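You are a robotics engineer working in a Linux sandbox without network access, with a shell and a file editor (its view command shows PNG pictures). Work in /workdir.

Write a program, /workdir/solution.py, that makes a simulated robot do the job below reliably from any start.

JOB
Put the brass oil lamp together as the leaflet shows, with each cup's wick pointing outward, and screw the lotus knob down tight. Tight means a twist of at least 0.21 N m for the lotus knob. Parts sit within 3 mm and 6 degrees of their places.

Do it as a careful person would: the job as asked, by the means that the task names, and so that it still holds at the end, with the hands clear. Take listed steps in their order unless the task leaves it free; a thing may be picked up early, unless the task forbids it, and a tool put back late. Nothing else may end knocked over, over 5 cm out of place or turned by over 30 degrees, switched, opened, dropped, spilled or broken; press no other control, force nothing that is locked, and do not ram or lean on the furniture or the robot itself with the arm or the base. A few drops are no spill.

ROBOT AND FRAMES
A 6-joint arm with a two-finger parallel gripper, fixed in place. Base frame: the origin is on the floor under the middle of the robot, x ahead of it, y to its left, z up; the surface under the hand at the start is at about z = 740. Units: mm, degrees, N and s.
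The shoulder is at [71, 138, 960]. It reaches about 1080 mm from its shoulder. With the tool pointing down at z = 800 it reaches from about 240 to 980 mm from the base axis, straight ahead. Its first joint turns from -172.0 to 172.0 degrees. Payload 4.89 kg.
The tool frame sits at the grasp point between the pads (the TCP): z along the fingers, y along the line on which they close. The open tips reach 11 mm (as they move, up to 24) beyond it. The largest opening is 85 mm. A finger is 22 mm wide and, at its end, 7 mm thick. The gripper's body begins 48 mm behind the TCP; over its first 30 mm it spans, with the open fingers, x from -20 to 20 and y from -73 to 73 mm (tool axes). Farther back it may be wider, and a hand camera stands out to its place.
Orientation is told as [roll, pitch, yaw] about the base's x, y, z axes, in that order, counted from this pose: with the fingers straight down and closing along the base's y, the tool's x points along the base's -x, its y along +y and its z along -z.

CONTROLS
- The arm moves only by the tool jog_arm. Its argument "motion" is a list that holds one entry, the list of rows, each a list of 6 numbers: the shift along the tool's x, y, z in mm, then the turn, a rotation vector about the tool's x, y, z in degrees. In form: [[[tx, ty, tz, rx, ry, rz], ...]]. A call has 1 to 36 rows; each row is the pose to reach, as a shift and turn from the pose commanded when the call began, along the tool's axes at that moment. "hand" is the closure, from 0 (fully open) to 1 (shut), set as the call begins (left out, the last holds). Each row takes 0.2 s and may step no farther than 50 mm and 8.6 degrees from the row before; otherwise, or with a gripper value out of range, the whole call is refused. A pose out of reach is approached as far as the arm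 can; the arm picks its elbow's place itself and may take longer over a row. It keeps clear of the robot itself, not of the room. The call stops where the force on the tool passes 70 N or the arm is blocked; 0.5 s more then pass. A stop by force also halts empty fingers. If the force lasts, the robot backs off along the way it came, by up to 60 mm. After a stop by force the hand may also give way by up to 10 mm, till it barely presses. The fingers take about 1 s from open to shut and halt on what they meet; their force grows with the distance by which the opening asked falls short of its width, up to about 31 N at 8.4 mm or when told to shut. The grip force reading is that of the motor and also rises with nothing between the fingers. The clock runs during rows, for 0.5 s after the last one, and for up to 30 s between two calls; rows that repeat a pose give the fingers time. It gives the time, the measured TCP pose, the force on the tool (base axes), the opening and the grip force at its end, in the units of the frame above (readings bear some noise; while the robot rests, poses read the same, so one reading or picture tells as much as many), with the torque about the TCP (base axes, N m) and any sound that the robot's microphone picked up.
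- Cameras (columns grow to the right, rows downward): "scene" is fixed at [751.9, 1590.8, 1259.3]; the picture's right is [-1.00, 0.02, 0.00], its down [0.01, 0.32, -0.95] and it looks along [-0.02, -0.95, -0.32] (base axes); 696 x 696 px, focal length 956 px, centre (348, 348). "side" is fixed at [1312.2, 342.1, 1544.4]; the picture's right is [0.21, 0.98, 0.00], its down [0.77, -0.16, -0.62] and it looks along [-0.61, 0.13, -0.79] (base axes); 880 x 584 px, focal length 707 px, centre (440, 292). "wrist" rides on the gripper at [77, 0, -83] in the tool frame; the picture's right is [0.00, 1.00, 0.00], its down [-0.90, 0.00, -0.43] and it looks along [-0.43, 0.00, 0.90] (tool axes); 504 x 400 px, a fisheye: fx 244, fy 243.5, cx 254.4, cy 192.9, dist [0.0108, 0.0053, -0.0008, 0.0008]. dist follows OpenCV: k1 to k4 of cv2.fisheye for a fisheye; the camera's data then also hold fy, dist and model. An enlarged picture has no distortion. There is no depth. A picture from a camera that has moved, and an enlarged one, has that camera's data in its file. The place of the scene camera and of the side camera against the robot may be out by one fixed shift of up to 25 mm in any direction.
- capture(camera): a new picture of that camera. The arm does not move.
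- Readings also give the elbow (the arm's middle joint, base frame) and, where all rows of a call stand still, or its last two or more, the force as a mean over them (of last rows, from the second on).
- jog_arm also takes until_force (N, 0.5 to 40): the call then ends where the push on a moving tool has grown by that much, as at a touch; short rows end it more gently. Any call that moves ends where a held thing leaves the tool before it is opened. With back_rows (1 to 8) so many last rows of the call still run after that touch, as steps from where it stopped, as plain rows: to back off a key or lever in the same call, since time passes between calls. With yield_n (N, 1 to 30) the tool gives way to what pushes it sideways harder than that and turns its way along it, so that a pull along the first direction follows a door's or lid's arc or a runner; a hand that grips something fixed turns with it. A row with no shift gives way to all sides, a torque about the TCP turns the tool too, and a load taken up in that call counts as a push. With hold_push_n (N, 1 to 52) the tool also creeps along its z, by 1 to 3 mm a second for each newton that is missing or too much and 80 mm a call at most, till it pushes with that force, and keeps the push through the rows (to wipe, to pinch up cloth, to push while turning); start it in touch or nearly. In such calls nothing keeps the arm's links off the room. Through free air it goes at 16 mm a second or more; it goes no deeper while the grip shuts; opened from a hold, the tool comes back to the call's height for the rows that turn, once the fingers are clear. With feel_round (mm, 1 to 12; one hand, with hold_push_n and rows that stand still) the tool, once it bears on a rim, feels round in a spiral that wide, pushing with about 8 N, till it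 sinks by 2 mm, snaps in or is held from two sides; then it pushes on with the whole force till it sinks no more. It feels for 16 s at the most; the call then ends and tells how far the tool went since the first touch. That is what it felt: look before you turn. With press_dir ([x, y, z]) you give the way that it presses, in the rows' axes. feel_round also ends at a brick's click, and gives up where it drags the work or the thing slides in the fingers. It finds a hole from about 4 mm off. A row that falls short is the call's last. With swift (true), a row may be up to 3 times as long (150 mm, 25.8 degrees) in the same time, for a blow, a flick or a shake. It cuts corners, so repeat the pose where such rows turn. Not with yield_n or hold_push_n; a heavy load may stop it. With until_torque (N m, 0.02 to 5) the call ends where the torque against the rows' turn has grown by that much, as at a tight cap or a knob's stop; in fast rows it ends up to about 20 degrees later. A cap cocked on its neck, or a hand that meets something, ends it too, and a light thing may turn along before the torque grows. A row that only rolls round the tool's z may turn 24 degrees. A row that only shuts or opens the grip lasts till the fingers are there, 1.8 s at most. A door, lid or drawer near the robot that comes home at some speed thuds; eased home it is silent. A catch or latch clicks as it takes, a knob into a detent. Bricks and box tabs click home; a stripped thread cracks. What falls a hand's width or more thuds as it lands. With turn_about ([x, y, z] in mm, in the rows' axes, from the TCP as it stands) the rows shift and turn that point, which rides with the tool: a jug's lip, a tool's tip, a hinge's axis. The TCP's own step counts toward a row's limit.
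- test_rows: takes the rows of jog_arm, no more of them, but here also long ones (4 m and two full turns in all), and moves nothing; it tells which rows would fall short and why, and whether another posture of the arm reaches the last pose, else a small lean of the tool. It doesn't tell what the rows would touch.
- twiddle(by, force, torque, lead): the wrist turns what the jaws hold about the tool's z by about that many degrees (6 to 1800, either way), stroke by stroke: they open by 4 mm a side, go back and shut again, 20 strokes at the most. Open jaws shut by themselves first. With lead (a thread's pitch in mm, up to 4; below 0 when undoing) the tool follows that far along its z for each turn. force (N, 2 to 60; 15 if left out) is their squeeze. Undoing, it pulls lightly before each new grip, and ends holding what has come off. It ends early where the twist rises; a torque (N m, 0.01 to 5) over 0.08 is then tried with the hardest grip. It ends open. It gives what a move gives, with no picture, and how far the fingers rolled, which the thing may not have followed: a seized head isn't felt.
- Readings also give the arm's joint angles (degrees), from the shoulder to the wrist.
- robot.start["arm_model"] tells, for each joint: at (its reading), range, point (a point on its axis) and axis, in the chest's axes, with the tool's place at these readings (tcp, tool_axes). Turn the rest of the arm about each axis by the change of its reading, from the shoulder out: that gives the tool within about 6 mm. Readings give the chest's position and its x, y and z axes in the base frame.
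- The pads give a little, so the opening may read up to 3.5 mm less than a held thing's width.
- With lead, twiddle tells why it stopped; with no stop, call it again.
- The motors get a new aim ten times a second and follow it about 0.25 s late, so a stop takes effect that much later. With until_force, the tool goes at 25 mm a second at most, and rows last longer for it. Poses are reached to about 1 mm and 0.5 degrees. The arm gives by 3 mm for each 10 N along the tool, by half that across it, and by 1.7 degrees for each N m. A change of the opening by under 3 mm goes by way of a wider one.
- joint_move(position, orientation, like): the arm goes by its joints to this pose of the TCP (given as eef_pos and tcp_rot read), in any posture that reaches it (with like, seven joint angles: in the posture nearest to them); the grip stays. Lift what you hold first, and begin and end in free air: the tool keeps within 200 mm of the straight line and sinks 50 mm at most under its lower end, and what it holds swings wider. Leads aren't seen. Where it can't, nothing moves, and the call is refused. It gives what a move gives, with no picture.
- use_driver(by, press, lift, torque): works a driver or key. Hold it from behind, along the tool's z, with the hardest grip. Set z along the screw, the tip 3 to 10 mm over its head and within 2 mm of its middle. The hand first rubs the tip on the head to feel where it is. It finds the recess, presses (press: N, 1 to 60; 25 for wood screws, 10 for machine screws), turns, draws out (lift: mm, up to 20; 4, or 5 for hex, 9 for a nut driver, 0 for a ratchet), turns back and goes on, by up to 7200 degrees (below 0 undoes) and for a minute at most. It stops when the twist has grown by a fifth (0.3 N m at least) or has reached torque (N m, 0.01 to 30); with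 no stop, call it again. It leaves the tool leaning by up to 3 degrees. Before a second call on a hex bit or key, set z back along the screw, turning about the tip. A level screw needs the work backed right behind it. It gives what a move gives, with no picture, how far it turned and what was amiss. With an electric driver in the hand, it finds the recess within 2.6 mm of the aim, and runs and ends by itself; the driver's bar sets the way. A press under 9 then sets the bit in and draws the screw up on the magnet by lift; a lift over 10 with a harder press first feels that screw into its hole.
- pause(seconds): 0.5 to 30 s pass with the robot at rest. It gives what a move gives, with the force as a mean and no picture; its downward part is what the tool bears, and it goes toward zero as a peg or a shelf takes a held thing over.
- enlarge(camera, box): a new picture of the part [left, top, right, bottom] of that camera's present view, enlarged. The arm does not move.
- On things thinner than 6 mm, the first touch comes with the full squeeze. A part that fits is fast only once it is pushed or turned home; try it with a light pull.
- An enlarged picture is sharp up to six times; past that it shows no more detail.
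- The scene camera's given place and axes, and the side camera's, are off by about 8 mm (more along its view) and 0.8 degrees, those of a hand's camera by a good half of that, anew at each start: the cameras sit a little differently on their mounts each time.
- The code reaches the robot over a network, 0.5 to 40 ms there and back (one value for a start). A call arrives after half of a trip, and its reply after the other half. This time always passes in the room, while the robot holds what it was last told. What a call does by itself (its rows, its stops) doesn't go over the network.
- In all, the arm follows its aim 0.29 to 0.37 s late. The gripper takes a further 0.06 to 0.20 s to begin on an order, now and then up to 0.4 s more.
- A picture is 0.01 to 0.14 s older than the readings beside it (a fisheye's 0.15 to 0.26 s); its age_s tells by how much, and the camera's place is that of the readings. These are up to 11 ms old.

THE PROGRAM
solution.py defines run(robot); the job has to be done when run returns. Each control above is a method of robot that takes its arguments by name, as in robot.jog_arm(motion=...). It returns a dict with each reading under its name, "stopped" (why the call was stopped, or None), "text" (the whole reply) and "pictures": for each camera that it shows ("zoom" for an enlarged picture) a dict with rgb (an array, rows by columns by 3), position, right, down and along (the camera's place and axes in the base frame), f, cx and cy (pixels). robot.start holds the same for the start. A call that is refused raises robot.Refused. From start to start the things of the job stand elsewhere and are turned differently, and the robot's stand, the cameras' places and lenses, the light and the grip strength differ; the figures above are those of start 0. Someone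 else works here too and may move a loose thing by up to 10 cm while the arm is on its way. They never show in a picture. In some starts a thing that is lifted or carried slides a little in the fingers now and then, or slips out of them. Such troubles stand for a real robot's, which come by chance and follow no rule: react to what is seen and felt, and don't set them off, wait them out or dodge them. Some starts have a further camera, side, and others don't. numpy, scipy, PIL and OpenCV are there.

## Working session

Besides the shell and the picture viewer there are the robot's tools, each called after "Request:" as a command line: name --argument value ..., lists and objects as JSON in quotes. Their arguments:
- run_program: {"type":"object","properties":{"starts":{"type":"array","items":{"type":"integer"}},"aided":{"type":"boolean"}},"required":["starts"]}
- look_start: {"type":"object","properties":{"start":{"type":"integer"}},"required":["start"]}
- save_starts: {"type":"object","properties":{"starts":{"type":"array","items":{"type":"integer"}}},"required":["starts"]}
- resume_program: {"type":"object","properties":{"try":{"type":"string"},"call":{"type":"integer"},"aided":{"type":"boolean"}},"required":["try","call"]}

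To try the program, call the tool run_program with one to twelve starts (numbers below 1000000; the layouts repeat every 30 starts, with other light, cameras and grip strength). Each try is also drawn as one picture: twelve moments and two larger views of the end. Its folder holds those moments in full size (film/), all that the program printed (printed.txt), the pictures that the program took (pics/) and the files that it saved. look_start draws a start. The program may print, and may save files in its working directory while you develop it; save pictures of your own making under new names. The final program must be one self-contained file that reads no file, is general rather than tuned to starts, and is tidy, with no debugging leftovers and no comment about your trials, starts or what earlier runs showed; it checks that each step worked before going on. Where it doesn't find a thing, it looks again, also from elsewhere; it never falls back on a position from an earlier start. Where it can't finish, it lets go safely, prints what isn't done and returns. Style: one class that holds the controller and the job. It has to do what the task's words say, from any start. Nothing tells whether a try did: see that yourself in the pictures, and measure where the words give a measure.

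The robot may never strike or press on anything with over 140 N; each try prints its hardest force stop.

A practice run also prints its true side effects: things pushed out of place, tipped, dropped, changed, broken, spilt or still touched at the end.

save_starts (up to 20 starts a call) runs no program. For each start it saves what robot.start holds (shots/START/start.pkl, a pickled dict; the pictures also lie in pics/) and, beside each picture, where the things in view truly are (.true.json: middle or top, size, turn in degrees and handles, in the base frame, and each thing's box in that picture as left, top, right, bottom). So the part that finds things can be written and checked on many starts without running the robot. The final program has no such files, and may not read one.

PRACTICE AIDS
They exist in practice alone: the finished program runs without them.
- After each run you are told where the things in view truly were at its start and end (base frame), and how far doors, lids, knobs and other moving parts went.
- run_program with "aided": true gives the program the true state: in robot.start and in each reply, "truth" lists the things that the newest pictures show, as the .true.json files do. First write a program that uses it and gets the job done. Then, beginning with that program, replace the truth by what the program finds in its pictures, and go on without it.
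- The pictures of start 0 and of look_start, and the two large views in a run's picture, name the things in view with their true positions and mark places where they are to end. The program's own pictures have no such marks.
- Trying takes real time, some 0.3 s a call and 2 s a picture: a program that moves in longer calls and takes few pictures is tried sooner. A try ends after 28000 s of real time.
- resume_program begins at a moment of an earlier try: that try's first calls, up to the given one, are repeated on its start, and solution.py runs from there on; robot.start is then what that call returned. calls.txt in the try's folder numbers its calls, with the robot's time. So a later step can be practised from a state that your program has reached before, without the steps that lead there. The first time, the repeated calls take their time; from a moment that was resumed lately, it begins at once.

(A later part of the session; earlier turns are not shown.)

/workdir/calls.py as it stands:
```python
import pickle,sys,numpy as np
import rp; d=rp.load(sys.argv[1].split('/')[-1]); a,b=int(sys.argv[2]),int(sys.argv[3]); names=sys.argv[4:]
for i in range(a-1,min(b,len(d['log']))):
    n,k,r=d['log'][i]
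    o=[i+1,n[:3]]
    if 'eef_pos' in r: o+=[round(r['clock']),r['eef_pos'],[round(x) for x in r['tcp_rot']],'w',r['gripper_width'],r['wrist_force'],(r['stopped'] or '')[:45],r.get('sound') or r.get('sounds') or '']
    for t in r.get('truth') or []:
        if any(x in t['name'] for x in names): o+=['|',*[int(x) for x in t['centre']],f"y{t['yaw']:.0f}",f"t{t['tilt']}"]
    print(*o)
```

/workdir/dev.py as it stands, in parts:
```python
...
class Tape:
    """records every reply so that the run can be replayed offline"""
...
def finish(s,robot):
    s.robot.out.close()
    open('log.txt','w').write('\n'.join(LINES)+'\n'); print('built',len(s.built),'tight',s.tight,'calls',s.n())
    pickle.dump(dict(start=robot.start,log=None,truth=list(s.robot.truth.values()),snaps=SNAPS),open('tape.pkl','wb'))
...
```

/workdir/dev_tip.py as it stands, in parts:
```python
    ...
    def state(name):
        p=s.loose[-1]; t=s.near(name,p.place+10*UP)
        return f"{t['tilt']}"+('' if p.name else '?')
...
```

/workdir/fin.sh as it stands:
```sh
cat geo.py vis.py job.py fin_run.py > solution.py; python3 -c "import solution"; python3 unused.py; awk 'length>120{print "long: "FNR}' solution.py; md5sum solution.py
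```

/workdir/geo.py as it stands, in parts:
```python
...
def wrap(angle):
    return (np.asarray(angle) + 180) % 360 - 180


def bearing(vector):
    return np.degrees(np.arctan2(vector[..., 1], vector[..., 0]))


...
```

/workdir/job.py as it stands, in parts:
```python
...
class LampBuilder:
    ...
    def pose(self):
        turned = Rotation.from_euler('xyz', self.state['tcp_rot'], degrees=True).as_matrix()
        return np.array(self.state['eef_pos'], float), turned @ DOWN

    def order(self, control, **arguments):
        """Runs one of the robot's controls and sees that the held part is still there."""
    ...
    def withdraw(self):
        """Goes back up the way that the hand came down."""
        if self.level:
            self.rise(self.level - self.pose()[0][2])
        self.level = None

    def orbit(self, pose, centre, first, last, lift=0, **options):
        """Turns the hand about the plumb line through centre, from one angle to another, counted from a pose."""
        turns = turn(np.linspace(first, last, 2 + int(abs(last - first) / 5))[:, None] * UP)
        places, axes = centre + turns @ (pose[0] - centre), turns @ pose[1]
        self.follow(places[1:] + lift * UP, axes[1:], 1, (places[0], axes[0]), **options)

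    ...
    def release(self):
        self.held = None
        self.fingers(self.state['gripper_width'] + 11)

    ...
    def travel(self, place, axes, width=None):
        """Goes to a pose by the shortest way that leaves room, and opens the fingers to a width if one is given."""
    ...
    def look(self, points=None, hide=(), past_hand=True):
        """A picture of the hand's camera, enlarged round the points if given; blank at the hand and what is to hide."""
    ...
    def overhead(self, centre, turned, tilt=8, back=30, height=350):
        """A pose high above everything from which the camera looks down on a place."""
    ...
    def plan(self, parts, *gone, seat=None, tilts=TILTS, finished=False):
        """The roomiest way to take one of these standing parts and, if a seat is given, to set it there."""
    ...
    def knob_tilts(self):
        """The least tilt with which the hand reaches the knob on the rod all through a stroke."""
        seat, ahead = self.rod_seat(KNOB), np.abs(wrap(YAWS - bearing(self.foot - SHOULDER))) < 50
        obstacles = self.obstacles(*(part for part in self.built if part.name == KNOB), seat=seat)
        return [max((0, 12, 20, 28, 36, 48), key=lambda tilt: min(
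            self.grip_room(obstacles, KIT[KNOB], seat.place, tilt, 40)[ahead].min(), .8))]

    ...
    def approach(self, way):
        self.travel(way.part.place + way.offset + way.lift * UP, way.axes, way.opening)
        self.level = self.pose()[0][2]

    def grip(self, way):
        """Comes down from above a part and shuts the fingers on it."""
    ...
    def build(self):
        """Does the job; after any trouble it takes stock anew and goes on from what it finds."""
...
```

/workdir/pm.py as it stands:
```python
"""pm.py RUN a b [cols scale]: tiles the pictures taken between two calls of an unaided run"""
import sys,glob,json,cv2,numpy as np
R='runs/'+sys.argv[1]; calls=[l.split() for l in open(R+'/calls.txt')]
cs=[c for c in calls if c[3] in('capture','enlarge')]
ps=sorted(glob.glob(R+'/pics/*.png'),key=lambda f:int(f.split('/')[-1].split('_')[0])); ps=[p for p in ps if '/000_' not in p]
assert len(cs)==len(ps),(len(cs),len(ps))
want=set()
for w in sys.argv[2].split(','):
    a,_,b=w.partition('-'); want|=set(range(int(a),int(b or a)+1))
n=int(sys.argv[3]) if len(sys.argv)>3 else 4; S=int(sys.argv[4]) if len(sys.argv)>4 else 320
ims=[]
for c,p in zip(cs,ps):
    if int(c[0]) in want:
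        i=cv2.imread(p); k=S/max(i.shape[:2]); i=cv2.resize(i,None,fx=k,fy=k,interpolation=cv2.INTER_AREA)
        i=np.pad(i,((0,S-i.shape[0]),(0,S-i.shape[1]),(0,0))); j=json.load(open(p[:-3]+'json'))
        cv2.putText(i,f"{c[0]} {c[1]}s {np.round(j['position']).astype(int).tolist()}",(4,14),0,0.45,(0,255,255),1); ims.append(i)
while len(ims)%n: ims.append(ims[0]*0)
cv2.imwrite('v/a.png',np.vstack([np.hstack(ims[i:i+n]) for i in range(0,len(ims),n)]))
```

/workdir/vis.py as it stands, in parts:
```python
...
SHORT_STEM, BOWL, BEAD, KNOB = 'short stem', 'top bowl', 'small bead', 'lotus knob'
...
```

```bash
cd /workdir && sed -n 1,60p dev.py | cut -c1-200; cat > dev_x.py <<'E'
class X(Dev):
    def tighten(s):
        super().tighten()
        knob=next(p for p in s.built if p.name==KNOB)
        way=s.plan([knob],tilts=s.knob_tilts()); s.approach(way); s.look(); s.grip(way); pose=s.pose(); a=0
        out=open('twist.txt','w')
        def yaw(name):
            return next((t['yaw'] for t in s.state.get('truth') or [] if name in t['name']),None)
        for step in [0]+[-1.5]*18+[1.5]*26:
            LampBuilder.orbit(s,pose,s.foot,a,a+step); a+=step; T=[s.state['wrist_torque'][2]]
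            for _ in range(5): s.order(s.robot.pause,seconds=.5); T.append(s.state['wrist_torque'][2])
            print(a,round(float(wrap(bearing(s.pose()[1][:,1])-bearing(pose[1][:,1]))),1),'knob',yaw('knob'),'foot',yaw('foot'),'T',round(np.mean(T),3),T,s.state.get('heard',''),file=out,flush=True)
        s.release(); s.withdraw()
def run(robot):
    s=X(Tape(robot)); s.robot.out=open('calls.pkl','wb')
    try: s.build()
    except Exception: print(traceback.format_exc()[-700:])
    finally: finish(s,robot)
E
cat geo.py vis.py job.py dev.py dev_x.py > solution.py; python3 -c "import solution"
```

```text
import pickle,time,os,traceback
class Tape:
    """records every reply so that the run can be replayed offline"""
    def __init__(s,robot): s.r=robot; s.start=robot.start; s.Refused=robot.Refused; s.log=[]; s.truth={}; s.see(robot.start); s.out=None
    def see(s,r):
        for t in r.get('truth') or []:
            old=[k for k in s.truth if k[0]==t['name'] and (t['name'] not in('oil cup','leaflet') or span(np.array(k[1])-t['centre'])<30)]
            for k in old: del s.truth[k]
            s.truth[t['name'],tuple(t['centre'])]=t
    def __getattr__(s,n):
        def call(**k):
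            r=getattr(s.r,n)(**k); s.see(r); s.log.append((n,k,r) if not s.out else None); s.out and pickle.dump((n,k,r),s.out); return r
        return call
def R(x,n=1): return np.round(np.asarray(x,float),n).tolist()
def org(t): return np.array(t['centre'])-6*(t['name']==CARRIER)*heading(t['yaw']-90)-6.5*(t['name']==CUP)*heading(t['yaw'])
LINES=[]; SNAPS={}; CUR=[]
def log(*o):
    s=CUR[0]
    if s.robot.out and len(LINES)%10==0: open('log.txt','w').write('\n'.join(LINES)+'\n')
    LINES.append(' '.join(map(str,(f'[{s.n()} {s.state["clock"]:.0f}s]',*o))))
_fit,_fit_part,_fit_tumbled=fit,fit_part,fit_tumbled
import sys
def caller(): return sys._getframe(2).f_code.co_name
def fit(views,shape,axes,place,*a,**k):
    f=_fit(views,shape,axes,place,*a,**k); c=caller()
    if c in('track_foot','fit_lamp','tighten','check_grip','check_pegs'):
        t=f'{c[-4:]}{R(f[1]-place)}' + (f'r{R(rotvec(f[0]@axes.T)[2])}' if c=='fit_lamp' else '')+f'm{f[2]:.2f}'
        if c=='check_pegs': t=f'c{f[2]:.2f}/{brassiness(views,f[1]+circle(15,24)).mean():.2f}'
        LINES[-1]+=' '+t.replace(', ',',')
    return f
def fit_part(views,name,axes,place,*a,**k):
    f=_fit_part(views,name,axes,place,*a,**k); c=caller(); s=CUR[0]
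    if c=='take': log('seen',R(f[1]-place,2),R(f[2],2),'dyaw',R(rotvec(f[0]@axes.T)[2]))
    if c=='set_wicks':
        t=s.near(CUP,f[1]); LINES[-1]+=f" w{wrap(bearing(f[0][:,0])-bearing(f[1]-s.foot)):.1f}"+(f"(t{wrap(t['yaw']-bearing(f[1]-s.foot)):.1f})" if t else '')
    return f
def fit_tumbled(views,name,place):
    f=_fit_tumbled(views,name,place); t=CUR[0].near(name,f[1])
    log('tumbled',name,len(views),R(f[1]),'tilt',R(np.degrees(np.arccos(min(f[0][2,2],1))),0),'m',R(f[2],2),t and (t['centre'],t['tilt'])); return f
import io
class Pk(pickle.Pickler):
    def persistent_id(s,o): return 'R' if o is Record else None
class Un(pickle.Unpickler):
    def persistent_load(s,i): return Record
class Dev(LampBuilder):
    base=0
    def __init__(s,r): super().__init__(r); CUR[:]=[s]; log('start')
    def n(s): return s.base+len(s.robot.log)
    def snap(s): f=io.BytesIO(); Pk(f).dump({k:v for k,v in s.__dict__.items() if k not in('robot','base')}); SNAPS[s.n()]=f.getvalue()
    def near(s,name,p):
        ts=[t for t in s.robot.truth.values() if t['name']==name]
        return min(ts,key=lambda t:np.linalg.norm(org(t)-p)) if ts else None
    def survey(s): s.tr(super().survey)
    def assemble(s): s.tr(super().assemble)
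    def tr(s,f,*a):
        try: f(*a)
        except Trouble: raise
        except Exception: log('EXC',traceback.format_exc()); print('EXC',traceback.format_exc()[-400:]); raise
    def back_off(s): log('TROUBLE',list(s.troubles.items())[-3:],s.state['stopped']); s.snap(); super().back_off()
    def take_stock(s,wider):
```

Request:
run_program --starts '[1,47]' --aided true

```text
start 1: the program ran to its end; ended at 1365 s after 740 calls; force stops 0; side effects: none; picture: runs/041_start1/film.png
truly, at the start (base frame, mm): lamp foot middle [101.0, 806.0, 855.0], turned 176.0 degrees; bell collar middle [443.0, 861.0, 752.0], turned -105.0 degrees; long stem middle [361.0, 880.0, 765.0], turned 148.0 degrees; wide ring middle [285.0, 837.0, 749.0], turned 58.0 degrees; five-armed carrier middle [427.0, 623.0, 751.0], turned -180.0 degrees; short stem middle [199.0, 761.0, 758.0], turned -82.0 degrees; top bowl middle [261.0, 650.0, 753.0], turned -155.0 degrees; small bead middle [150.0, 613.0, 747.0], turned 165.0 degrees; oil cup middle [246.0, 915.0, 754.0], turned 91.0 degrees; oil cup middle [170.0, 679.0, 754.0], turned -80.0 degrees; oil cup middle [-63.0, 814.0, 754.0], turned -86.0 degrees; oil cup middle [-7.0, 563.0, 754.0], turned 77.0 degrees; oil cup middle [35.0, 670.0, 754.0], turned -59.0 degrees; lotus knob middle [-6.0, 790.0, 766.0], turned 94.0 degrees; leaflet middle [-310.0, 406.0, 873.0], turned -180.0 degrees; star die middle [-120.0, 595.0, 748.0], turned 0.0 degrees
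truly, at the end (base frame, mm): lamp foot middle [101.0, 806.0, 855.0], turned 176.0 degrees; bell collar middle [101.0, 806.0, 782.0], turned -102.0 degrees; long stem middle [100.0, 806.0, 819.0], turned 160.0 degrees; wide ring middle [100.0, 806.0, 853.0], turned 52.0 degrees; five-armed carrier middle [105.0, 810.0, 873.0], turned 136.0 degrees; short stem middle [199.0, 761.0, 758.0], turned -82.0 degrees; top bowl middle [261.0, 650.0, 753.0], turned -155.0 degrees; small bead middle [150.0, 613.0, 747.0], turned 165.0 degrees; oil cup middle [164.0, 774.0, 881.0], turned -26.0 degrees; oil cup middle [31.0, 794.0, 881.0], turned -172.0 degrees; oil cup middle [-110.0, 833.0, 763.0], turned -137.0 degrees; oil cup middle [68.0, 868.0, 881.0], turned 117.0 degrees; oil cup middle [150.0, 856.0, 881.0], turned 48.0 degrees; lotus knob middle [-37.0, 672.0, 766.0], turned 93.0 degrees
Trouble: the oil cup slipped out of the fingers.
Trouble: the oil cup was not found.
Trouble: the oil cup was not found.
Trouble: the oil cup was not found.
Trouble: the oil cup was not found.
Not done: oil cup, short stem, top bowl, small bead, lotus knob, tightening the knob
built 8 tight False calls 740

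start 47: the program ran to its end; ended at 1291 s after 800 calls; force stops 0; side effects: none; picture: runs/041_start47/film.png
truly, at the start (base frame, mm): lamp foot middle [772.0, 521.0, 855.0], turned -127.0 degrees; bell collar middle [653.0, 439.0, 752.0], turned -31.0 degrees; long stem middle [833.0, 396.0, 765.0], turned 62.0 degrees; wide ring middle [891.0, 304.0, 749.0], turned 179.0 degrees; five-armed carrier middle [762.0, 205.0, 751.0], turned 147.0 degrees; short stem middle [962.0, 392.0, 758.0], turned -44.0 degrees; top bowl middle [655.0, 301.0, 753.0], turned 37.0 degrees; small bead middle [629.0, 571.0, 747.0], turned -155.0 degrees; oil cup middle [609.0, 731.0, 754.0], turned -32.0 degrees; oil cup middle [511.0, 646.0, 754.0], turned 64.0 degrees; oil cup middle [458.0, 438.0, 754.0], turned -131.0 degrees; oil cup middle [519.0, 540.0, 754.0], turned -35.0 degrees; oil cup middle [702.0, 388.0, 754.0], turned -145.0 degrees; lotus knob middle [605.0, 644.0, 766.0], turned 37.0 degrees; star die middle [336.0, 576.0, 748.0], turned -45.0 degrees; wooden piston middle [389.0, 644.0, 776.0], turned -45.0 degrees
truly, at the end (base frame, mm): lamp foot middle [772.0, 521.0, 855.0], turned -127.0 degrees; bell collar middle [773.0, 521.0, 782.0], turned 18.0 degrees; long stem middle [773.0, 520.0, 819.0], turned 62.0 degrees; wide ring middle [773.0, 521.0, 853.0], turned -155.0 degrees; five-armed carrier middle [774.0, 527.0, 873.0], turned 169.0 degrees; short stem middle [773.0, 521.0, 902.0], turned -37.0 degrees; top bowl middle [772.0, 520.0, 933.0], turned 38.0 degrees; small bead middle [773.0, 521.0, 953.0], turned -156.0 degrees; oil cup middle [711.0, 556.0, 881.0], turned 150.0 degrees; oil cup middle [720.0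, 473.0, 881.0], turned -137.0 degrees; oil cup middle [786.0, 589.0, 881.0], turned 78.0 degrees; oil cup middle [843.0, 529.0, 881.0], turned 6.0 degrees; oil cup middle [802.0, 457.0, 881.0], turned -64.0 degrees; lotus knob middle [772.0, 521.0, 986.0], turned 36.0 degrees
The lamp is built and its knob is tight.
built 13 tight True calls 800
```

```bash
cd /workdir && sh fin.sh; cut -c1-110 runs/041_start47/twist.txt; grep -E "orbit|screw" runs/041_start47/log.txt | tail -3 | cut -c1-130
```

```text
25a0cd317c8500b9e69aac039bc9f844  solution.py
0 0.0 knob 21.0 foot -127.0 T 0.017 [0.04, 0.01, 0.02, 0.01, 0.0, 0.02] 
-1.5 -1.4 knob 20.0 foot -127.0 T 0.098 [0.18, 0.1, 0.05, 0.1, 0.1, 0.06] 
-3.0 -2.8 knob 19.0 foot -127.0 T 0.098 [0.22, 0.07, 0.09, 0.1, 0.07, 0.04] 
-4.5 -4.3 knob 17.0 foot -127.0 T 0.097 [0.17, 0.12, 0.08, 0.1, 0.07, 0.04] 
-6.0 -5.7 knob 16.0 foot -127.0 T 0.113 [0.23, 0.16, 0.09, 0.07, 0.1, 0.03] 
-7.5 -7.7 knob 14.0 foot -127.0 T 0.12 [0.28, 0.17, 0.05, 0.06, 0.1, 0.06] 
-9.0 -8.9 knob 13.0 foot -127.0 T 0.128 [0.22, 0.16, 0.12, 0.13, 0.06, 0.08] 
-10.5 -10.3 knob 12.0 foot -127.0 T 0.138 [0.25, 0.15, 0.16, 0.13, 0.1, 0.04] 
-12.0 -11.8 knob 11.0 foot -127.0 T 0.132 [0.25, 0.18, 0.1, 0.09, 0.08, 0.09] 
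-13.5 -13.5 knob 10.0 foot -127.0 T 0.15 [0.31, 0.15, 0.12, 0.13, 0.1, 0.09] 
-15.0 -14.9 knob 8.0 foot -127.0 T 0.155 [0.32, 0.18, 0.1, 0.13, 0.09, 0.11] 
-16.5 -16.2 knob 7.0 foot -127.0 T 0.142 [0.25, 0.19, 0.15, 0.09, 0.09, 0.08] 
-18.0 -17.9 knob 6.0 foot -127.0 T 0.155 [0.34, 0.19, 0.14, 0.1, 0.06, 0.1] 
-19.5 -19.2 knob 4.0 foot -127.0 T 0.162 [0.31, 0.21, 0.12, 0.14, 0.1, 0.09] 
-21.0 -21.0 knob 3.0 foot -128.0 T 0.177 [0.38, 0.21, 0.13, 0.16, 0.09, 0.09] 
-22.5 -22.2 knob 2.0 foot -128.0 T 0.162 [0.29, 0.22, 0.13, 0.12, 0.12, 0.09] 
-24.0 -23.6 knob 0.0 foot -128.0 T 0.18 [0.39, 0.21, 0.15, 0.11, 0.08, 0.14] 
-25.5 -25.4 knob -1.0 foot -128.0 T 0.192 [0.39, 0.22, 0.15, 0.13, 0.15, 0.11] 
-27.0 -26.8 knob -2.0 foot -128.0 T 0.17 [0.35, 0.21, 0.12, 0.11, 0.11, 0.12] 
-25.5 -25.7 knob -1.0 foot -128.0 T -0.115 [-0.26, -0.13, -0.08, -0.08, -0.08, -0.06] 
-24.0 -24.3 knob 0.0 foot -128.0 T -0.112 [-0.27, -0.18, -0.1, -0.04, -0.03, -0.05] 
-22.5 -22.9 knob 2.0 foot -128.0 T -0.087 [-0.24, -0.13, -0.06, -0.02, -0.02, -0.05] 
-21.0 -21.3 knob 3.0 foot -128.0 T -0.088 [-0.24, -0.13, -0.05, -0.06, -0.03, -0.02] 
-19.5 -19.5 knob 5.0 foot -128.0 T -0.097 [-0.26, -0.14, -0.05, -0.05, -0.02, -0.06] 
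-18.0 -18.0 knob 7.0 foot -127.0 T -0.082 [-0.23, -0.09, -0.08, -0.02, -0.06, -0.01] 
-16.5 -16.5 knob 8.0 foot -127.0 T -0.095 [-0.21, -0.1, -0.06, -0.04, -0.07, -0.09] 
-15.0 -15.1 knob 9.0 foot -127.0 T -0.092 [-0.25, -0.12, -0.04, -0.05, -0.05, -0.04] 
-13.5 -13.6 knob 11.0 foot -127.0 T -0.085 [-0.23, -0.08, -0.04, -0.04, -0.05, -0.07] 
-12.0 -12.2 knob 12.0 foot -127.0 T -0.08 [-0.19, -0.1, -0.09, -0.02, -0.04, -0.04] 
-10.5 -10.7 knob 14.0 foot -127.0 T -0.078 [-0.22, -0.09, -0.06, -0.02, -0.03, -0.05] 
-9.0 -9.3 knob 15.0 foot -127.0 T -0.068 [-0.2, -0.05, -0.07, -0.06, -0.02, -0.01] 
-7.5 -7.6 knob 17.0 foot -127.0 T -0.073 [-0.17, -0.13, -0.05, -0.03, -0.04, -0.02] 
-6.0 -6.1 knob 18.0 foot -127.0 T -0.078 [-0.16, -0.11, -0.09, -0.03, -0.03, -0.05] 
-4.5 -4.6 knob 20.0 foot -127.0 T -0.072 [-0.17, -0.04, -0.07, -0.05, -0.07, -0.03] 
-3.0 -3.2 knob 21.0 foot -127.0 T -0.072 [-0.15, -0.07, -0.07, -0.07, -0.04, -0.03] 
-1.5 -1.7 knob 23.0 foot -127.0 T -0.057 [-0.12, -0.06, -0.05, -0.06, -0.05, 0.0] 
0.0 -0.1 knob 24.0 foot -127.0 T -0.073 [-0.18, -0.09, -0.03, -0.08, -0.03, -0.03] 
1.5 1.2 knob 26.0 foot -127.0 T -0.073 [-0.16, -0.05, -0.1, -0.07, -0.04, -0.02] 
3.0 2.8 knob 27.0 foot -127.0 T -0.075 [-0.2, -0.09, -0.04, -0.04, -0.05, -0.03] 
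4.5 4.3 knob 29.0 foot -127.0 T -0.057 [-0.15, -0.05, -0.04, -0.01, -0.05, -0.04] 
6.0 5.8 knob 30.0 foot -127.0 T -0.048 [-0.12, -0.02, -0.03, -0.07, -0.04, -0.01] 
7.5 7.2 knob 32.0 foot -127.0 T -0.052 [-0.13, -0.09, 0.0, -0.04, -0.07, 0.02] 
9.0 8.9 knob 34.0 foot -127.0 T -0.068 [-0.18, -0.07, -0.05, -0.05, -0.03, -0.03] 
10.5 10.3 knob 35.0 foot -127.0 T -0.062 [-0.12, -0.09, -0.06, -0.04, -0.04, -0.02] 
12.0 11.8 knob 36.0 foot -127.0 T -0.053 [-0.14, -0.07, -0.02, -0.05, -0.03, -0.01] 
[494 958s] orbit 0.3 -89.7 None -89.5 [-3.1, -1.0, 3.1] [0.24, 0.0, 0.01]
[498 972s] orbit 0.3 -89.7 None -73.3 [-0.1, 0.9, 0.7] [-0.03, -0.03, -0.24]
[499 973s] screw 1080 True 1003.8 None None hten[-0.5,-0.4,-4.4]m0.37 grip 28.5 [-0.2, 0.1, 0.8]
```

View /workdir/runs/041_start1/film.png

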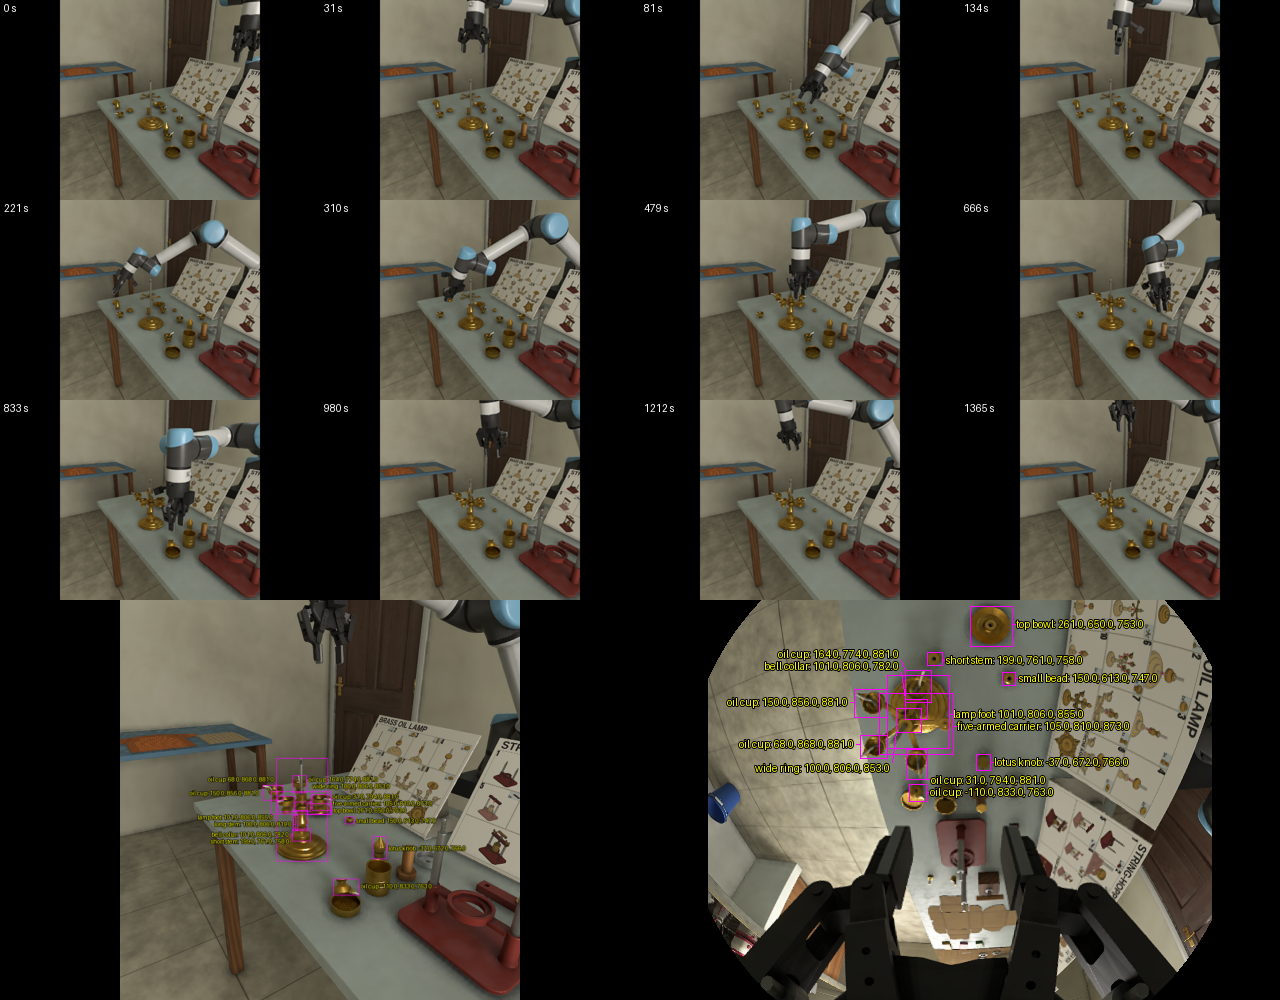

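```bash
cd /workdir; grep -n "TROUBLE" runs/041_start1/log.txt | cut -c1-150; awk '/TROUBLE/{c++} c<2' runs/041_start1/log.txt | tail -32 | cut -c1-250
```

```text
58:[290 509s] TROUBLE [((7, 'the oil cup slipped out of the fingers'), 1)] stopped in row 2: the held thing left the tool; the commanded pose is now t
73:[420 751s] TROUBLE [((7, 'the oil cup slipped out of the fingers'), 1), ((8, 'the oil cup was not found'), 1)] None
82:[523 937s] TROUBLE [((7, 'the oil cup slipped out of the fingers'), 1), ((8, 'the oil cup was not found'), 2)] None
91:[630 1146s] TROUBLE [((7, 'the oil cup slipped out of the fingers'), 1), ((8, 'the oil cup was not found'), 3)] None
100:[738 1356s] TROUBLE [((7, 'the oil cup slipped out of the fingers'), 1), ((8, 'the oil cup was not found'), 4)] None
[236 401s] enter miss [-0.5, 0.8, -0.8] [0.4, -0.1, -0.2] 
[237 402s] put miss [0.1, 0.2, 0.4] [-0.7, -0.2, -0.9] 
[239 404s] pegs foot[0.2,0.1,0.0]m0.84 c0.13/0.40 c0.05/0.25 c0.69/0.94 c0.05/0.25 c0.05/0.25 lamp[0.0,0.0,0.0]r-0.3m0.82
[241 409s] take oil cup [32.0, 676.0, 740.0] room 1.0 tilt -0.0 yaw -60.0 
[246 422s] seen [-0.03, -0.2, 0.0] 0.71 dyaw 0.0 grip 35.9 [-0.1, -0.3, 2.4] held 35.8 22.1
[251 431s] put oil cup [145.0, 852.0, 866.0] 9.0 lamp[-0.2,0.5,0.0]r0.0m0.72
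[257 444s] enter miss [0.2, 0.9, -0.8] [0.5, -0.5, -0.8] 
[258 446s] put miss [0.6, -0.5, -0.6] [-0.4, 0.1, -1.1] 
[260 448s] pegs foot[-0.2,0.1,0.0]m0.82 c0.12/0.43 c0.68/0.94 c0.65/0.93 c0.04/0.25 c0.06/0.25 lamp[-0.1,0.2,0.0]r0.1m0.64
[264 456s] take oil cup [169.0, 685.0, 740.0] room 1.0 tilt -0.0 yaw -258.0 
[266 462s] seen [-0.28, 0.39, 0.0] 0.65 dyaw -0.5 grip 35.5 [0.1, -0.4, 0.6] held 35.5 22.4
[271 471s] put oil cup [38.0, 795.0, 866.0] 9.0 lamp[0.6,0.3,0.0]r0.0m0.59
[277 481s] enter miss [-0.5, -1.0, 0.6] [0.3, 0.1, -0.7] 
[278 483s] put miss [0.7, 0.2, 0.0] [-0.5, -0.8, 0.4] 
[280 485s] pegs foot[0.2,-0.1,0.0]m0.84 c0.11/0.43 c0.73/0.94 c0.65/0.91 c0.70/0.96 c0.05/0.21 lamp[-0.5,0.3,0.0]r2.0m0.62
[283 494s] take oil cup [-63.0, 821.0, 740.0] room 1.0 tilt -0.0 yaw -264.0 
[285 500s] seen [-0.24, -0.34, 0.0] 0.61 dyaw 0.5 grip 35.6 [0.3, 0.2, 3.2]
[290 509s] TROUBLE [((7, 'the oil cup slipped out of the fingers'), 1)] stopped in row 2: the held thing left the tool; the commanded pose is now the measured one
[292 513s] stock begins foot[-0.3,0.0,0.0]m0.65
[314 549s] rod
[314 549s] pegs foot[0.2,0.1,0.0]m0.83 c0.12/0.42 c0.72/0.94 c0.63/0.93 c0.71/0.96 c0.06/0.21 lamp[-0.4,0.3,0.0]r2.0m0.62
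[357 618s] tumbled oil cup 4 [-137.0, 858.7, 736.1] tilt 17.0 m 0.2 ([-110.0, 833.0, 763.0], 140)
[370 644s] tumbled oil cup 4 [-131.8, 769.4, 757.3] tilt 92.0 m 0.11 ([-110.0, 833.0, 763.0], 140)
[386 676s] tumbled oil cup 4 [-136.6, 675.7, 735.7] tilt 41.0 m 0.18 ([-63.0, 814.0, 754.0], 0)
[396 700s] tumbled oil cup 4 [-349.3, 585.0, 749.9] tilt 70.0 m 0.17 ([-7.0, 562.0, 813.0], 0)
[396 700s] stock 9 missing ['oil cup']
[396 700s] take oil cup [246.0, 909.0, 740.0] room 1.0 tilt 12.0 yaw 90.0 
[400 715s] seen [-0.21, -0.08, 0.0] 0.72 dyaw -0.0 grip 35.9 [0.3, 0.3, 0.2] held 35.9 22.0
[405 723s] put oil cup [158.0, 777.0, 866.0] 9.0 lamp[-0.3,0.1,0.0]r0.0m0.65
[412 735s] enter miss [1.0, 0.8, -0.1] [-0.7, -1.2, -0.3] 
[413 736s] put miss [0.4, -0.2, 0.9] [-0.1, -0.6, -0.6] 
[415 739s] pegs foot[0.0,-0.2,0.0]m0.85 c0.73/0.94 c0.74/0.94 c0.70/0.93 c0.72/0.97 c0.05/0.21 lamp[0.0,-0.2,0.0]r2.3m0.75
```

```bash
cd /workdir && sed -n 73,100p runs/041_start1/log.txt | grep tumbled | cut -c1-130; python3 calls.py runs/041_start1 285 293 "oil cup" | cut -c1-260; python3 pm.py 041_start1 345-358 4 320; ls -la runs/041_start1 | head; cat t57.py | head -40; ls -la v/*.pkl
```

```text
[481 850s] tumbled oil cup 4 [-128.4, 841.2, 746.0] tilt 53.0 m 0.17 ([-110.0, 833.0, 763.0], 140)
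[494 876s] tumbled oil cup 4 [-152.8, 761.7, 747.4] tilt 86.0 m 0.11 ([-110.0, 833.0, 763.0], 140)
[510 908s] tumbled oil cup 4 [-130.9, 679.2, 763.9] tilt 164.0 m 0.17 ([-63.0, 814.0, 754.0], 0)
[523 937s] tumbled oil cup 4 [-348.3, 582.1, 749.5] tilt 67.0 m 0.15 ([-7.0, 562.0, 813.0], 0)
[590 1064s] tumbled oil cup 4 [-137.1, 858.7, 736.0] tilt 17.0 m 0.2 ([-110.0, 833.0, 763.0], 140)
[605 1090s] tumbled oil cup 4 [-154.7, 771.8, 738.8] tilt 92.0 m 0.11 ([-110.0, 833.0, 763.0], 140)
[621 1123s] tumbled oil cup 4 [-137.9, 678.2, 737.0] tilt 44.0 m 0.18 ([-63.0, 814.0, 754.0], 0)
[630 1146s] tumbled oil cup 4 [-349.1, 583.9, 749.2] tilt 69.0 m 0.15 ([-7.0, 562.0, 813.0], 0)
[694 1264s] tumbled oil cup 4 [-137.6, 858.5, 736.5] tilt 18.0 m 0.16 ([-110.0, 833.0, 763.0], 140)
[709 1291s] tumbled oil cup 4 [-154.7, 769.5, 736.3] tilt 76.0 m 0.1 ([-110.0, 833.0, 763.0], 140)
[725 1323s] tumbled oil cup 4 [-136.0, 675.6, 736.1] tilt 42.0 m 0.16 ([-63.0, 814.0, 754.0], 0)
[738 1356s] tumbled oil cup 4 [-348.6, 583.1, 749.8] tilt 67.0 m 0.16 ([-7.0, 562.0, 813.0], 0)
285 enl | 246 915 754 y91 t0 | 31 795 880 y-172 t2 | -63 814 754 y-86 t0 | 68 868 879 y116 t2 | 149 856 880 y47 t2
286 jog 503 [-62.1, 821.5, 778.3] [0, 0, 96] w 49.6 [0.0, -0.7, -0.2]   | 246 915 754 y91 t0 | 31 795 880 y-172 t2 | -63 814 754 y-86 t0 | 68 868 879 y116 t2 | 149 856 880 y47 t2
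287 jog 504 [-63.4, 820.1, 774.5] [0, 0, 96] w 49.6 [0.1, 0.1, -0.2]   | 246 915 754 y91 t0 | 31 795 880 y-172 t2 | -63 814 754 y-86 t0 | 68 868 879 y116 t2 | 149 856 880 y47 t2
288 jog 506 [-63.5, 820.1, 774.7] [0, 0, 96] w 35.6 [0.3, 0.2, 3.2]   | 246 915 754 y91 t0 | 31 795 880 y-172 t2 | -63 814 754 y-86 t0 | 68 868 879 y116 t2 | 149 856 880 y47 t2
289 jog 507 [-63.5, 820.1, 774.7] [0, 0, 96] w 35.6 [0.2, -0.8, 2.4]   | 246 915 754 y91 t0 | 31 795 880 y-172 t2 | -63 814 754 y-86 t0 | 68 868 879 y116 t2 | 149 856 880 y47 t2
290 jog 509 [-64.5, 820.4, 832.7] [0, 0, 96] w 31.7 [0.4, -0.4, -0.2] stopped in row 2: the held thing left the too  | 246 915 754 y91 t0 | 31 795 880 y-172 t2 | -110 833 763 y-137 t140 | 68 868 879 y116 t2 | 149 856 880 y47 t2
291 pau 512 [-64.4, 820.4, 832.7] [0, 0, 96] w 31.7 [-0.1, -0.1, 0.0]   | 246 915 754 y91 t0 | 31 795 880 y-172 t2 | -110 833 763 y-137 t140 | 68 868 879 y116 t2 | 149 856 880 y47 t2
292 jog 513 [-64.4, 820.7, 834.1] [0, 0, 96] w 31.7 [0.1, 0.7, -0.1]   | 246 915 754 y91 t0 | 31 795 880 y-172 t2 | -110 833 763 y-137 t140 | 68 868 879 y116 t2 | 149 856 880 y47 t2
293 jog 517 [72.1, 763.1, 1089.3] [0, -6, -158] w 31.7 [0.1, 0.9, -0.5]   | 246 915 754 y91 t0 | 31 795 880 y-172 t2 | -110 833 763 y-137 t140 | 68 868 879 y116 t2 | 149 856 880 y47 t2
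total 321712
drwxr-xr-x   4 agent agent      4096 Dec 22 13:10 .
drwxr-xr-x 144 agent agent      4096 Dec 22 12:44 ..
-rw-r--r--   1 agent agent 203229135 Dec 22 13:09 calls.pkl
-rw-r--r--   1 agent agent     14803 Jan  1  1970 calls.txt
drwxr-xr-x   2 agent agent      4096 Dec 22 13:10 film
-rw-r--r--   1 agent agent   1161910 Jan  1  1970 film.png
-rw-r--r--   1 agent agent      7700 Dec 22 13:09 log.txt
drwxr-xr-x   2 agent agent     20480 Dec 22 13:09 pics
-rw-r--r--   1 agent agent       308 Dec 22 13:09 printed.txt
import pickle,sys,time,numpy as np
exec(open('geo.py').read()+open('vis.py').read()+open('job.py').read())
D=pickle.load(open('v/tumbles.pkl','rb')); k=int(sys.argv[1]); bad=0; n=0; t0=time.time(); ms=[]
def views_of(o):
    s=LampBuilder.__new__(LampBuilder); s.mount=Record(at=o['mount'][0],axes=o['mount'][1]); s.given_mount=Record(at=o['given'][0],axes=o['given'][1]); s.held=None; vs=[]
    for pic,st in o['views']:
        s.state=st; tcp,tool=s.pose(); v=view_of(pic); v.tcp,v.tool=tcp,v.axes.T@s.given_mount.axes; b=s.body(); blank_out(s.aimed(v),tcp+b[:,:3]@tool.T,b[:,3]); vs.append(v)
    return vs
for i,o in enumerate(D):
    if i%2!=k or (o['tilt']==0 and i%8>1) or any('eef_pos' not in st for _,st in o['views']): continue
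    vs=views_of(o); g=np.random.default_rng(i)
    for rep in range(2):
        at=np.r_[o['centre'][:2]+g.normal(0,8,2),740]
        a,p,m=fit_tumbled(vs,o['name'],at); t=np.degrees(np.arccos(np.clip(a[2,2],-1,1))); n+=1; ms.append(m)
        e=abs(t-o['tilt']); e=min(e,abs(180-t-o['tilt'])) if KIT[o['name']].reversible else e
        if m<.55 or e>5: bad+=1; print(i,o['name'],o['tilt'],'->',round(t),round(m,2),'off',(at-o['centre'])[:2].round(),flush=True)
print('bad',bad,'of',n,f'{(time.time()-t0)/n:.1f}s each; median m {np.median(ms):.2f}')
-rw-r--r-- 1 agent agent 8368004 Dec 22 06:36 v/worlds.pkl
```

View /workdir/v/a.png

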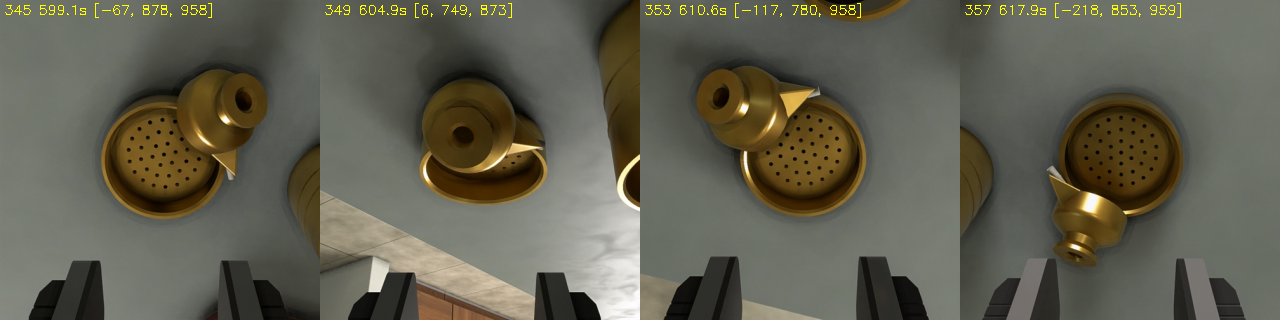

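```bash
cd /workdir && cat > dev_x.py <<'E'
class X(Dev):
    def tighten(s):
        global TORQUE
        out=open('twist.txt','w')
        def yaw(name):
            return next((t['yaw'] for t in s.state.get('truth') or [] if name in t['name']),None)
        for TORQUE in (.26,.34):
            super().tighten(); s.travel(*s.overhead(s.foot,60)); s.look(); s.order(s.robot.pause,seconds=.5)
            print('twiddled',TORQUE,'knob',yaw('knob'),'foot',yaw('foot'),file=out,flush=True)
        knob=next(p for p in s.built if p.name==KNOB)
        way=s.plan([knob],tilts=s.knob_tilts()); s.approach(way); s.look(); s.grip(way); pose=s.pose(); a=0
        for step in [0]+[-2]*20:
            LampBuilder.orbit(s,pose,s.foot,a,a+step); a+=step
            print(a,'knob',yaw('knob'),'foot',yaw('foot'),'T',s.state['wrist_torque'][2],'Fz',s.state['wrist_force'][2],s.state.get('heard',''),file=out,flush=True)
        s.release(); s.withdraw()
def run(robot):
    s=X(Tape(robot)); s.robot.out=open('calls.pkl','wb')
    try: s.build()
    except Exception: print(traceback.format_exc()[-700:])
    finally: finish(s,robot)
E
cat geo.py vis.py job.py dev.py dev_x.py > solution.py; python3 -c "import solution"
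```

```text
(no output)
```

Request:
run_program --starts '[3,6]' --aided true

```text
start 3: the program ran to its end; ended at 1015 s after 527 calls; force stops 0; side effects: none; picture: runs/042_start3/film.png
truly, at the start (base frame, mm): lamp foot middle [193.0, 773.0, 855.0], turned -42.0 degrees; bell collar middle [405.0, 814.0, 752.0], turned -52.0 degrees; long stem middle [371.0, 726.0, 765.0], turned 66.0 degrees; wide ring middle [437.0, 727.0, 749.0], turned -4.0 degrees; five-armed carrier middle [368.0, 576.0, 751.0], turned 175.0 degrees; short stem middle [249.0, 643.0, 758.0], turned 118.0 degrees; top bowl middle [179.0, 549.0, 753.0], turned 179.0 degrees; small bead middle [25.0, 619.0, 747.0], turned 129.0 degrees; oil cup middle [49.0, 841.0, 754.0], turned -123.0 degrees; oil cup middle [-1.0, 751.0, 754.0], turned 52.0 degrees; oil cup middle [-39.0, 553.0, 754.0], turned -12.0 degrees; oil cup middle [-84.0, 779.0, 754.0], turned -90.0 degrees; oil cup middle [40.0, 527.0, 754.0], turned -84.0 degrees; lotus knob middle [-56.0, 660.0, 766.0], turned -124.0 degrees; leaflet middle [161.0, 362.0, 873.0], turned 178.0 degrees; star die middle [-170.0, 545.0, 748.0], turned 0.0 degrees
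truly, at the end (base frame, mm): lamp foot middle [193.0, 773.0, 855.0], turned -43.0 degrees; bell collar middle [193.0, 773.0, 782.0], turned -45.0 degrees; long stem middle [193.0, 773.0, 819.0], turned 70.0 degrees; wide ring middle [193.0, 773.0, 853.0], turned -5.0 degrees; five-armed carrier middle [191.0, 779.0, 873.0], turned -163.0 degrees; short stem middle [194.0, 773.0, 902.0], turned 115.0 degrees; top bowl middle [193.0, 773.0, 933.0], turned 175.0 degrees; small bead middle [194.0, 772.0, 953.0], turned 115.0 degrees; oil cup middle [171.0, 706.0, 881.0], turned -109.0 degrees; oil cup middle [172.0, 840.0, 881.0], turned 107.0 degrees; oil cup middle [249.0, 731.0, 881.0], turned -35.0 degrees; oil cup middle [122.0, 773.0, 881.0], turned 179.0 degrees; oil cup middle [250.0, 814.0, 881.0], turned 35.0 degrees; lotus knob middle [193.0, 773.0, 986.0], turned -159.0 degrees
The lamp is built and its knob is tight.
built 13 tight True calls 527

start 6: the program ran to its end; ended at 1409 s after 710 calls; force stops 0; side effects: none; picture: runs/042_start6/film.png
truly, at the start (base frame, mm): lamp foot middle [619.0, -171.0, 855.0], turned -27.0 degrees; bell collar middle [851.0, -270.0, 752.0], turned -164.0 degrees; long stem middle [820.0, -393.0, 765.0], turned -148.0 degrees; wide ring middle [710.0, -305.0, 749.0], turned 155.0 degrees; five-armed carrier middle [551.0, -426.0, 751.0], turned 111.0 degrees; short stem middle [755.0, -190.0, 758.0], turned -74.0 degrees; top bowl middle [528.0, 25.0, 753.0], turned 90.0 degrees; small bead middle [601.0, 90.0, 747.0], turned 132.0 degrees; oil cup middle [687.0, -25.0, 754.0], turned -2.0 degrees; oil cup middle [756.0, -5.0, 754.0], turned -83.0 degrees; oil cup middle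 [843.0, -135.0, 754.0], turned 65.0 degrees; oil cup middle [761.0, 78.0, 754.0], turned -6.0 degrees; oil cup middle [756.0, -376.0, 754.0], turned -86.0 degrees; lotus knob middle [845.0, 67.0, 766.0], turned 154.0 degrees; wooden piston middle [630.0, 180.0, 776.0], turned -90.0 degrees; press barrel middle [715.0, 180.0, 768.0], turned -90.0 degrees
truly, at the end (base frame, mm): lamp foot middle [619.0, -171.0, 855.0], turned -28.0 degrees; bell collar middle [619.0, -171.0, 782.0], turned -153.0 degrees; long stem middle [620.0, -172.0, 819.0], turned -141.0 degrees; wide ring middle [620.0, -171.0, 853.0], turned 154.0 degrees; five-armed carrier middle [626.0, -170.0, 873.0], turned 106.0 degrees; short stem middle [620.0, -171.0, 902.0], turned -71.0 degrees; top bowl middle [620.0, -172.0, 933.0], turned 93.0 degrees; small bead middle [620.0, -171.0, 953.0], turned 130.0 degrees; oil cup middle [688.0, -151.0, 881.0], turned 17.0 degrees; oil cup middle [577.0, -228.0, 881.0], turned -127.0 degrees; oil cup middle [622.0, -101.0, 881.0], turned 88.0 degrees; oil cup middle [660.0, -229.0, 881.0], turned -55.0 degrees; oil cup middle [554.0, -148.0, 881.0], turned 160.0 degrees; lotus knob middle [619.0, -171.0, 986.0], turned 92.0 degrees
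Trouble: the oil cup slipped out of the fingers.
Trouble: the oil cup slipped out of the fingers.
Trouble: the top bowl slipped out of the fingers.
The lamp is built and its knob is tight.
built 13 tight True calls 710
```

```bash
cd /workdir && sh fin.sh; paste runs/042_start3/twist.txt runs/042_start6/twist.txt; grep -h screw runs/042_start*/log.txt | cut -c1-200
```

```text
25a0cd317c8500b9e69aac039bc9f844  solution.py
twiddled 0.26 knob -142.0 foot -43.0	twiddled 0.26 knob 126.0 foot -27.0
twiddled 0.34 knob -154.0 foot -43.0	twiddled 0.34 knob 122.0 foot -27.0
0 knob -154.0 foot -43.0 T 0.07 Fz 0.4 	0 knob 122.0 foot -27.0 T 0.02 Fz 0.0 
-2 knob -154.0 foot -43.0 T 0.2 Fz -0.6 	-2 knob 121.0 foot -27.0 T 0.36 Fz 1.1 
-4 knob -155.0 foot -43.0 T 0.23 Fz 2.1 	-4 knob 119.0 foot -27.0 T 0.34 Fz -0.1 
-6 knob -155.0 foot -43.0 T 0.21 Fz 1.8 	-6 knob 117.0 foot -27.0 T 0.33 Fz -0.1 
-8 knob -155.0 foot -43.0 T 0.17 Fz 2.3 	-8 knob 116.0 foot -27.0 T 0.37 Fz 0.5 
-10 knob -155.0 foot -43.0 T 0.13 Fz -0.1 	-10 knob 114.0 foot -27.0 T 0.38 Fz -0.4 
-12 knob -155.0 foot -43.0 T 0.19 Fz 1.9 	-12 knob 112.0 foot -27.0 T 0.46 Fz 0.0 
-14 knob -155.0 foot -43.0 T 0.22 Fz 2.9 	-14 knob 110.0 foot -27.0 T 0.41 Fz -0.3 
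-16 knob -156.0 foot -43.0 T 0.29 Fz 1.3 	-16 knob 109.0 foot -27.0 T 0.39 Fz 0.1 
-18 knob -156.0 foot -43.0 T 0.27 Fz 2.1 	-18 knob 107.0 foot -27.0 T 0.26 Fz -1.7 
-20 knob -156.0 foot -43.0 T 0.31 Fz 3.3 	-20 knob 105.0 foot -27.0 T 0.42 Fz -2.0 
-22 knob -157.0 foot -43.0 T 0.22 Fz 2.3 	-22 knob 103.0 foot -28.0 T 0.34 Fz -0.6 
-24 knob -157.0 foot -43.0 T 0.27 Fz 3.4 	-24 knob 102.0 foot -28.0 T 0.52 Fz -3.4 
-26 knob -157.0 foot -43.0 T 0.2 Fz 3.2 	-26 knob 100.0 foot -28.0 T 0.46 Fz -2.9 
-28 knob -157.0 foot -43.0 T 0.18 Fz 1.7 	-28 knob 98.0 foot -28.0 T 0.51 Fz -4.1 
-30 knob -158.0 foot -43.0 T 0.16 Fz 0.1 	-30 knob 96.0 foot -28.0 T 0.6 Fz -3.3 
-32 knob -158.0 foot -43.0 T 0.17 Fz 2.1 	-32 knob 94.0 foot -28.0 T 0.55 Fz -4.1 
-34 knob -158.0 foot -43.0 T 0.24 Fz 2.2 	-34 knob 94.0 foot -28.0 T 0.54 Fz -3.6 
-36 knob -158.0 foot -43.0 T 0.25 Fz 2.9 	-36 knob 93.0 foot -28.0 T 0.55 Fz -3.9 
-38 knob -158.0 foot -43.0 T 0.28 Fz 4.8 	-38 knob 92.0 foot -28.0 T 0.41 Fz -2.5 
-40 knob -159.0 foot -43.0 T 0.36 Fz 4.9 	-40 knob 92.0 foot -28.0 T 0.44 Fz -4.8 
[449 780s] screw 720 False 1003.2 720.0 None
[458 863s] screw 1080 False 999.4 1080.0 None
[459 900s] screw 1080 True 998.7 346.0 the twist at the wrist rose to the torque asked for hten[-0.2,-0.4,-4.3]m0.41 grip 28.6 [0.3, 1.0, 0.7]
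[477 948s] screw 1080 True 1003.1 0.0 the twist at the wrist rose to the torque asked for hten[-0.3,-0.3,-4.4]m0.46 grip 28.5 [0.2, -0.3, -0.6]
[629 1163s] screw 720 False 1005.0 720.0 None
[638 1247s] screw 1080 False 1000.5 1080.0 None
[639 1287s] screw 1080 True 999.0 368.0 the twist at the wrist rose to the torque asked for hten[-0.8,0.1,-4.4]m0.41 grip 28.6 [-2.5, 2.6, -0.1]
[659 1336s] screw 1080 True 1002.9 0.0 the twist at the wrist rose to the torque asked for hten[-0.5,0.2,-4.1]m0.37 grip 28.5 [-2.0, 2.4, -0.5]
```

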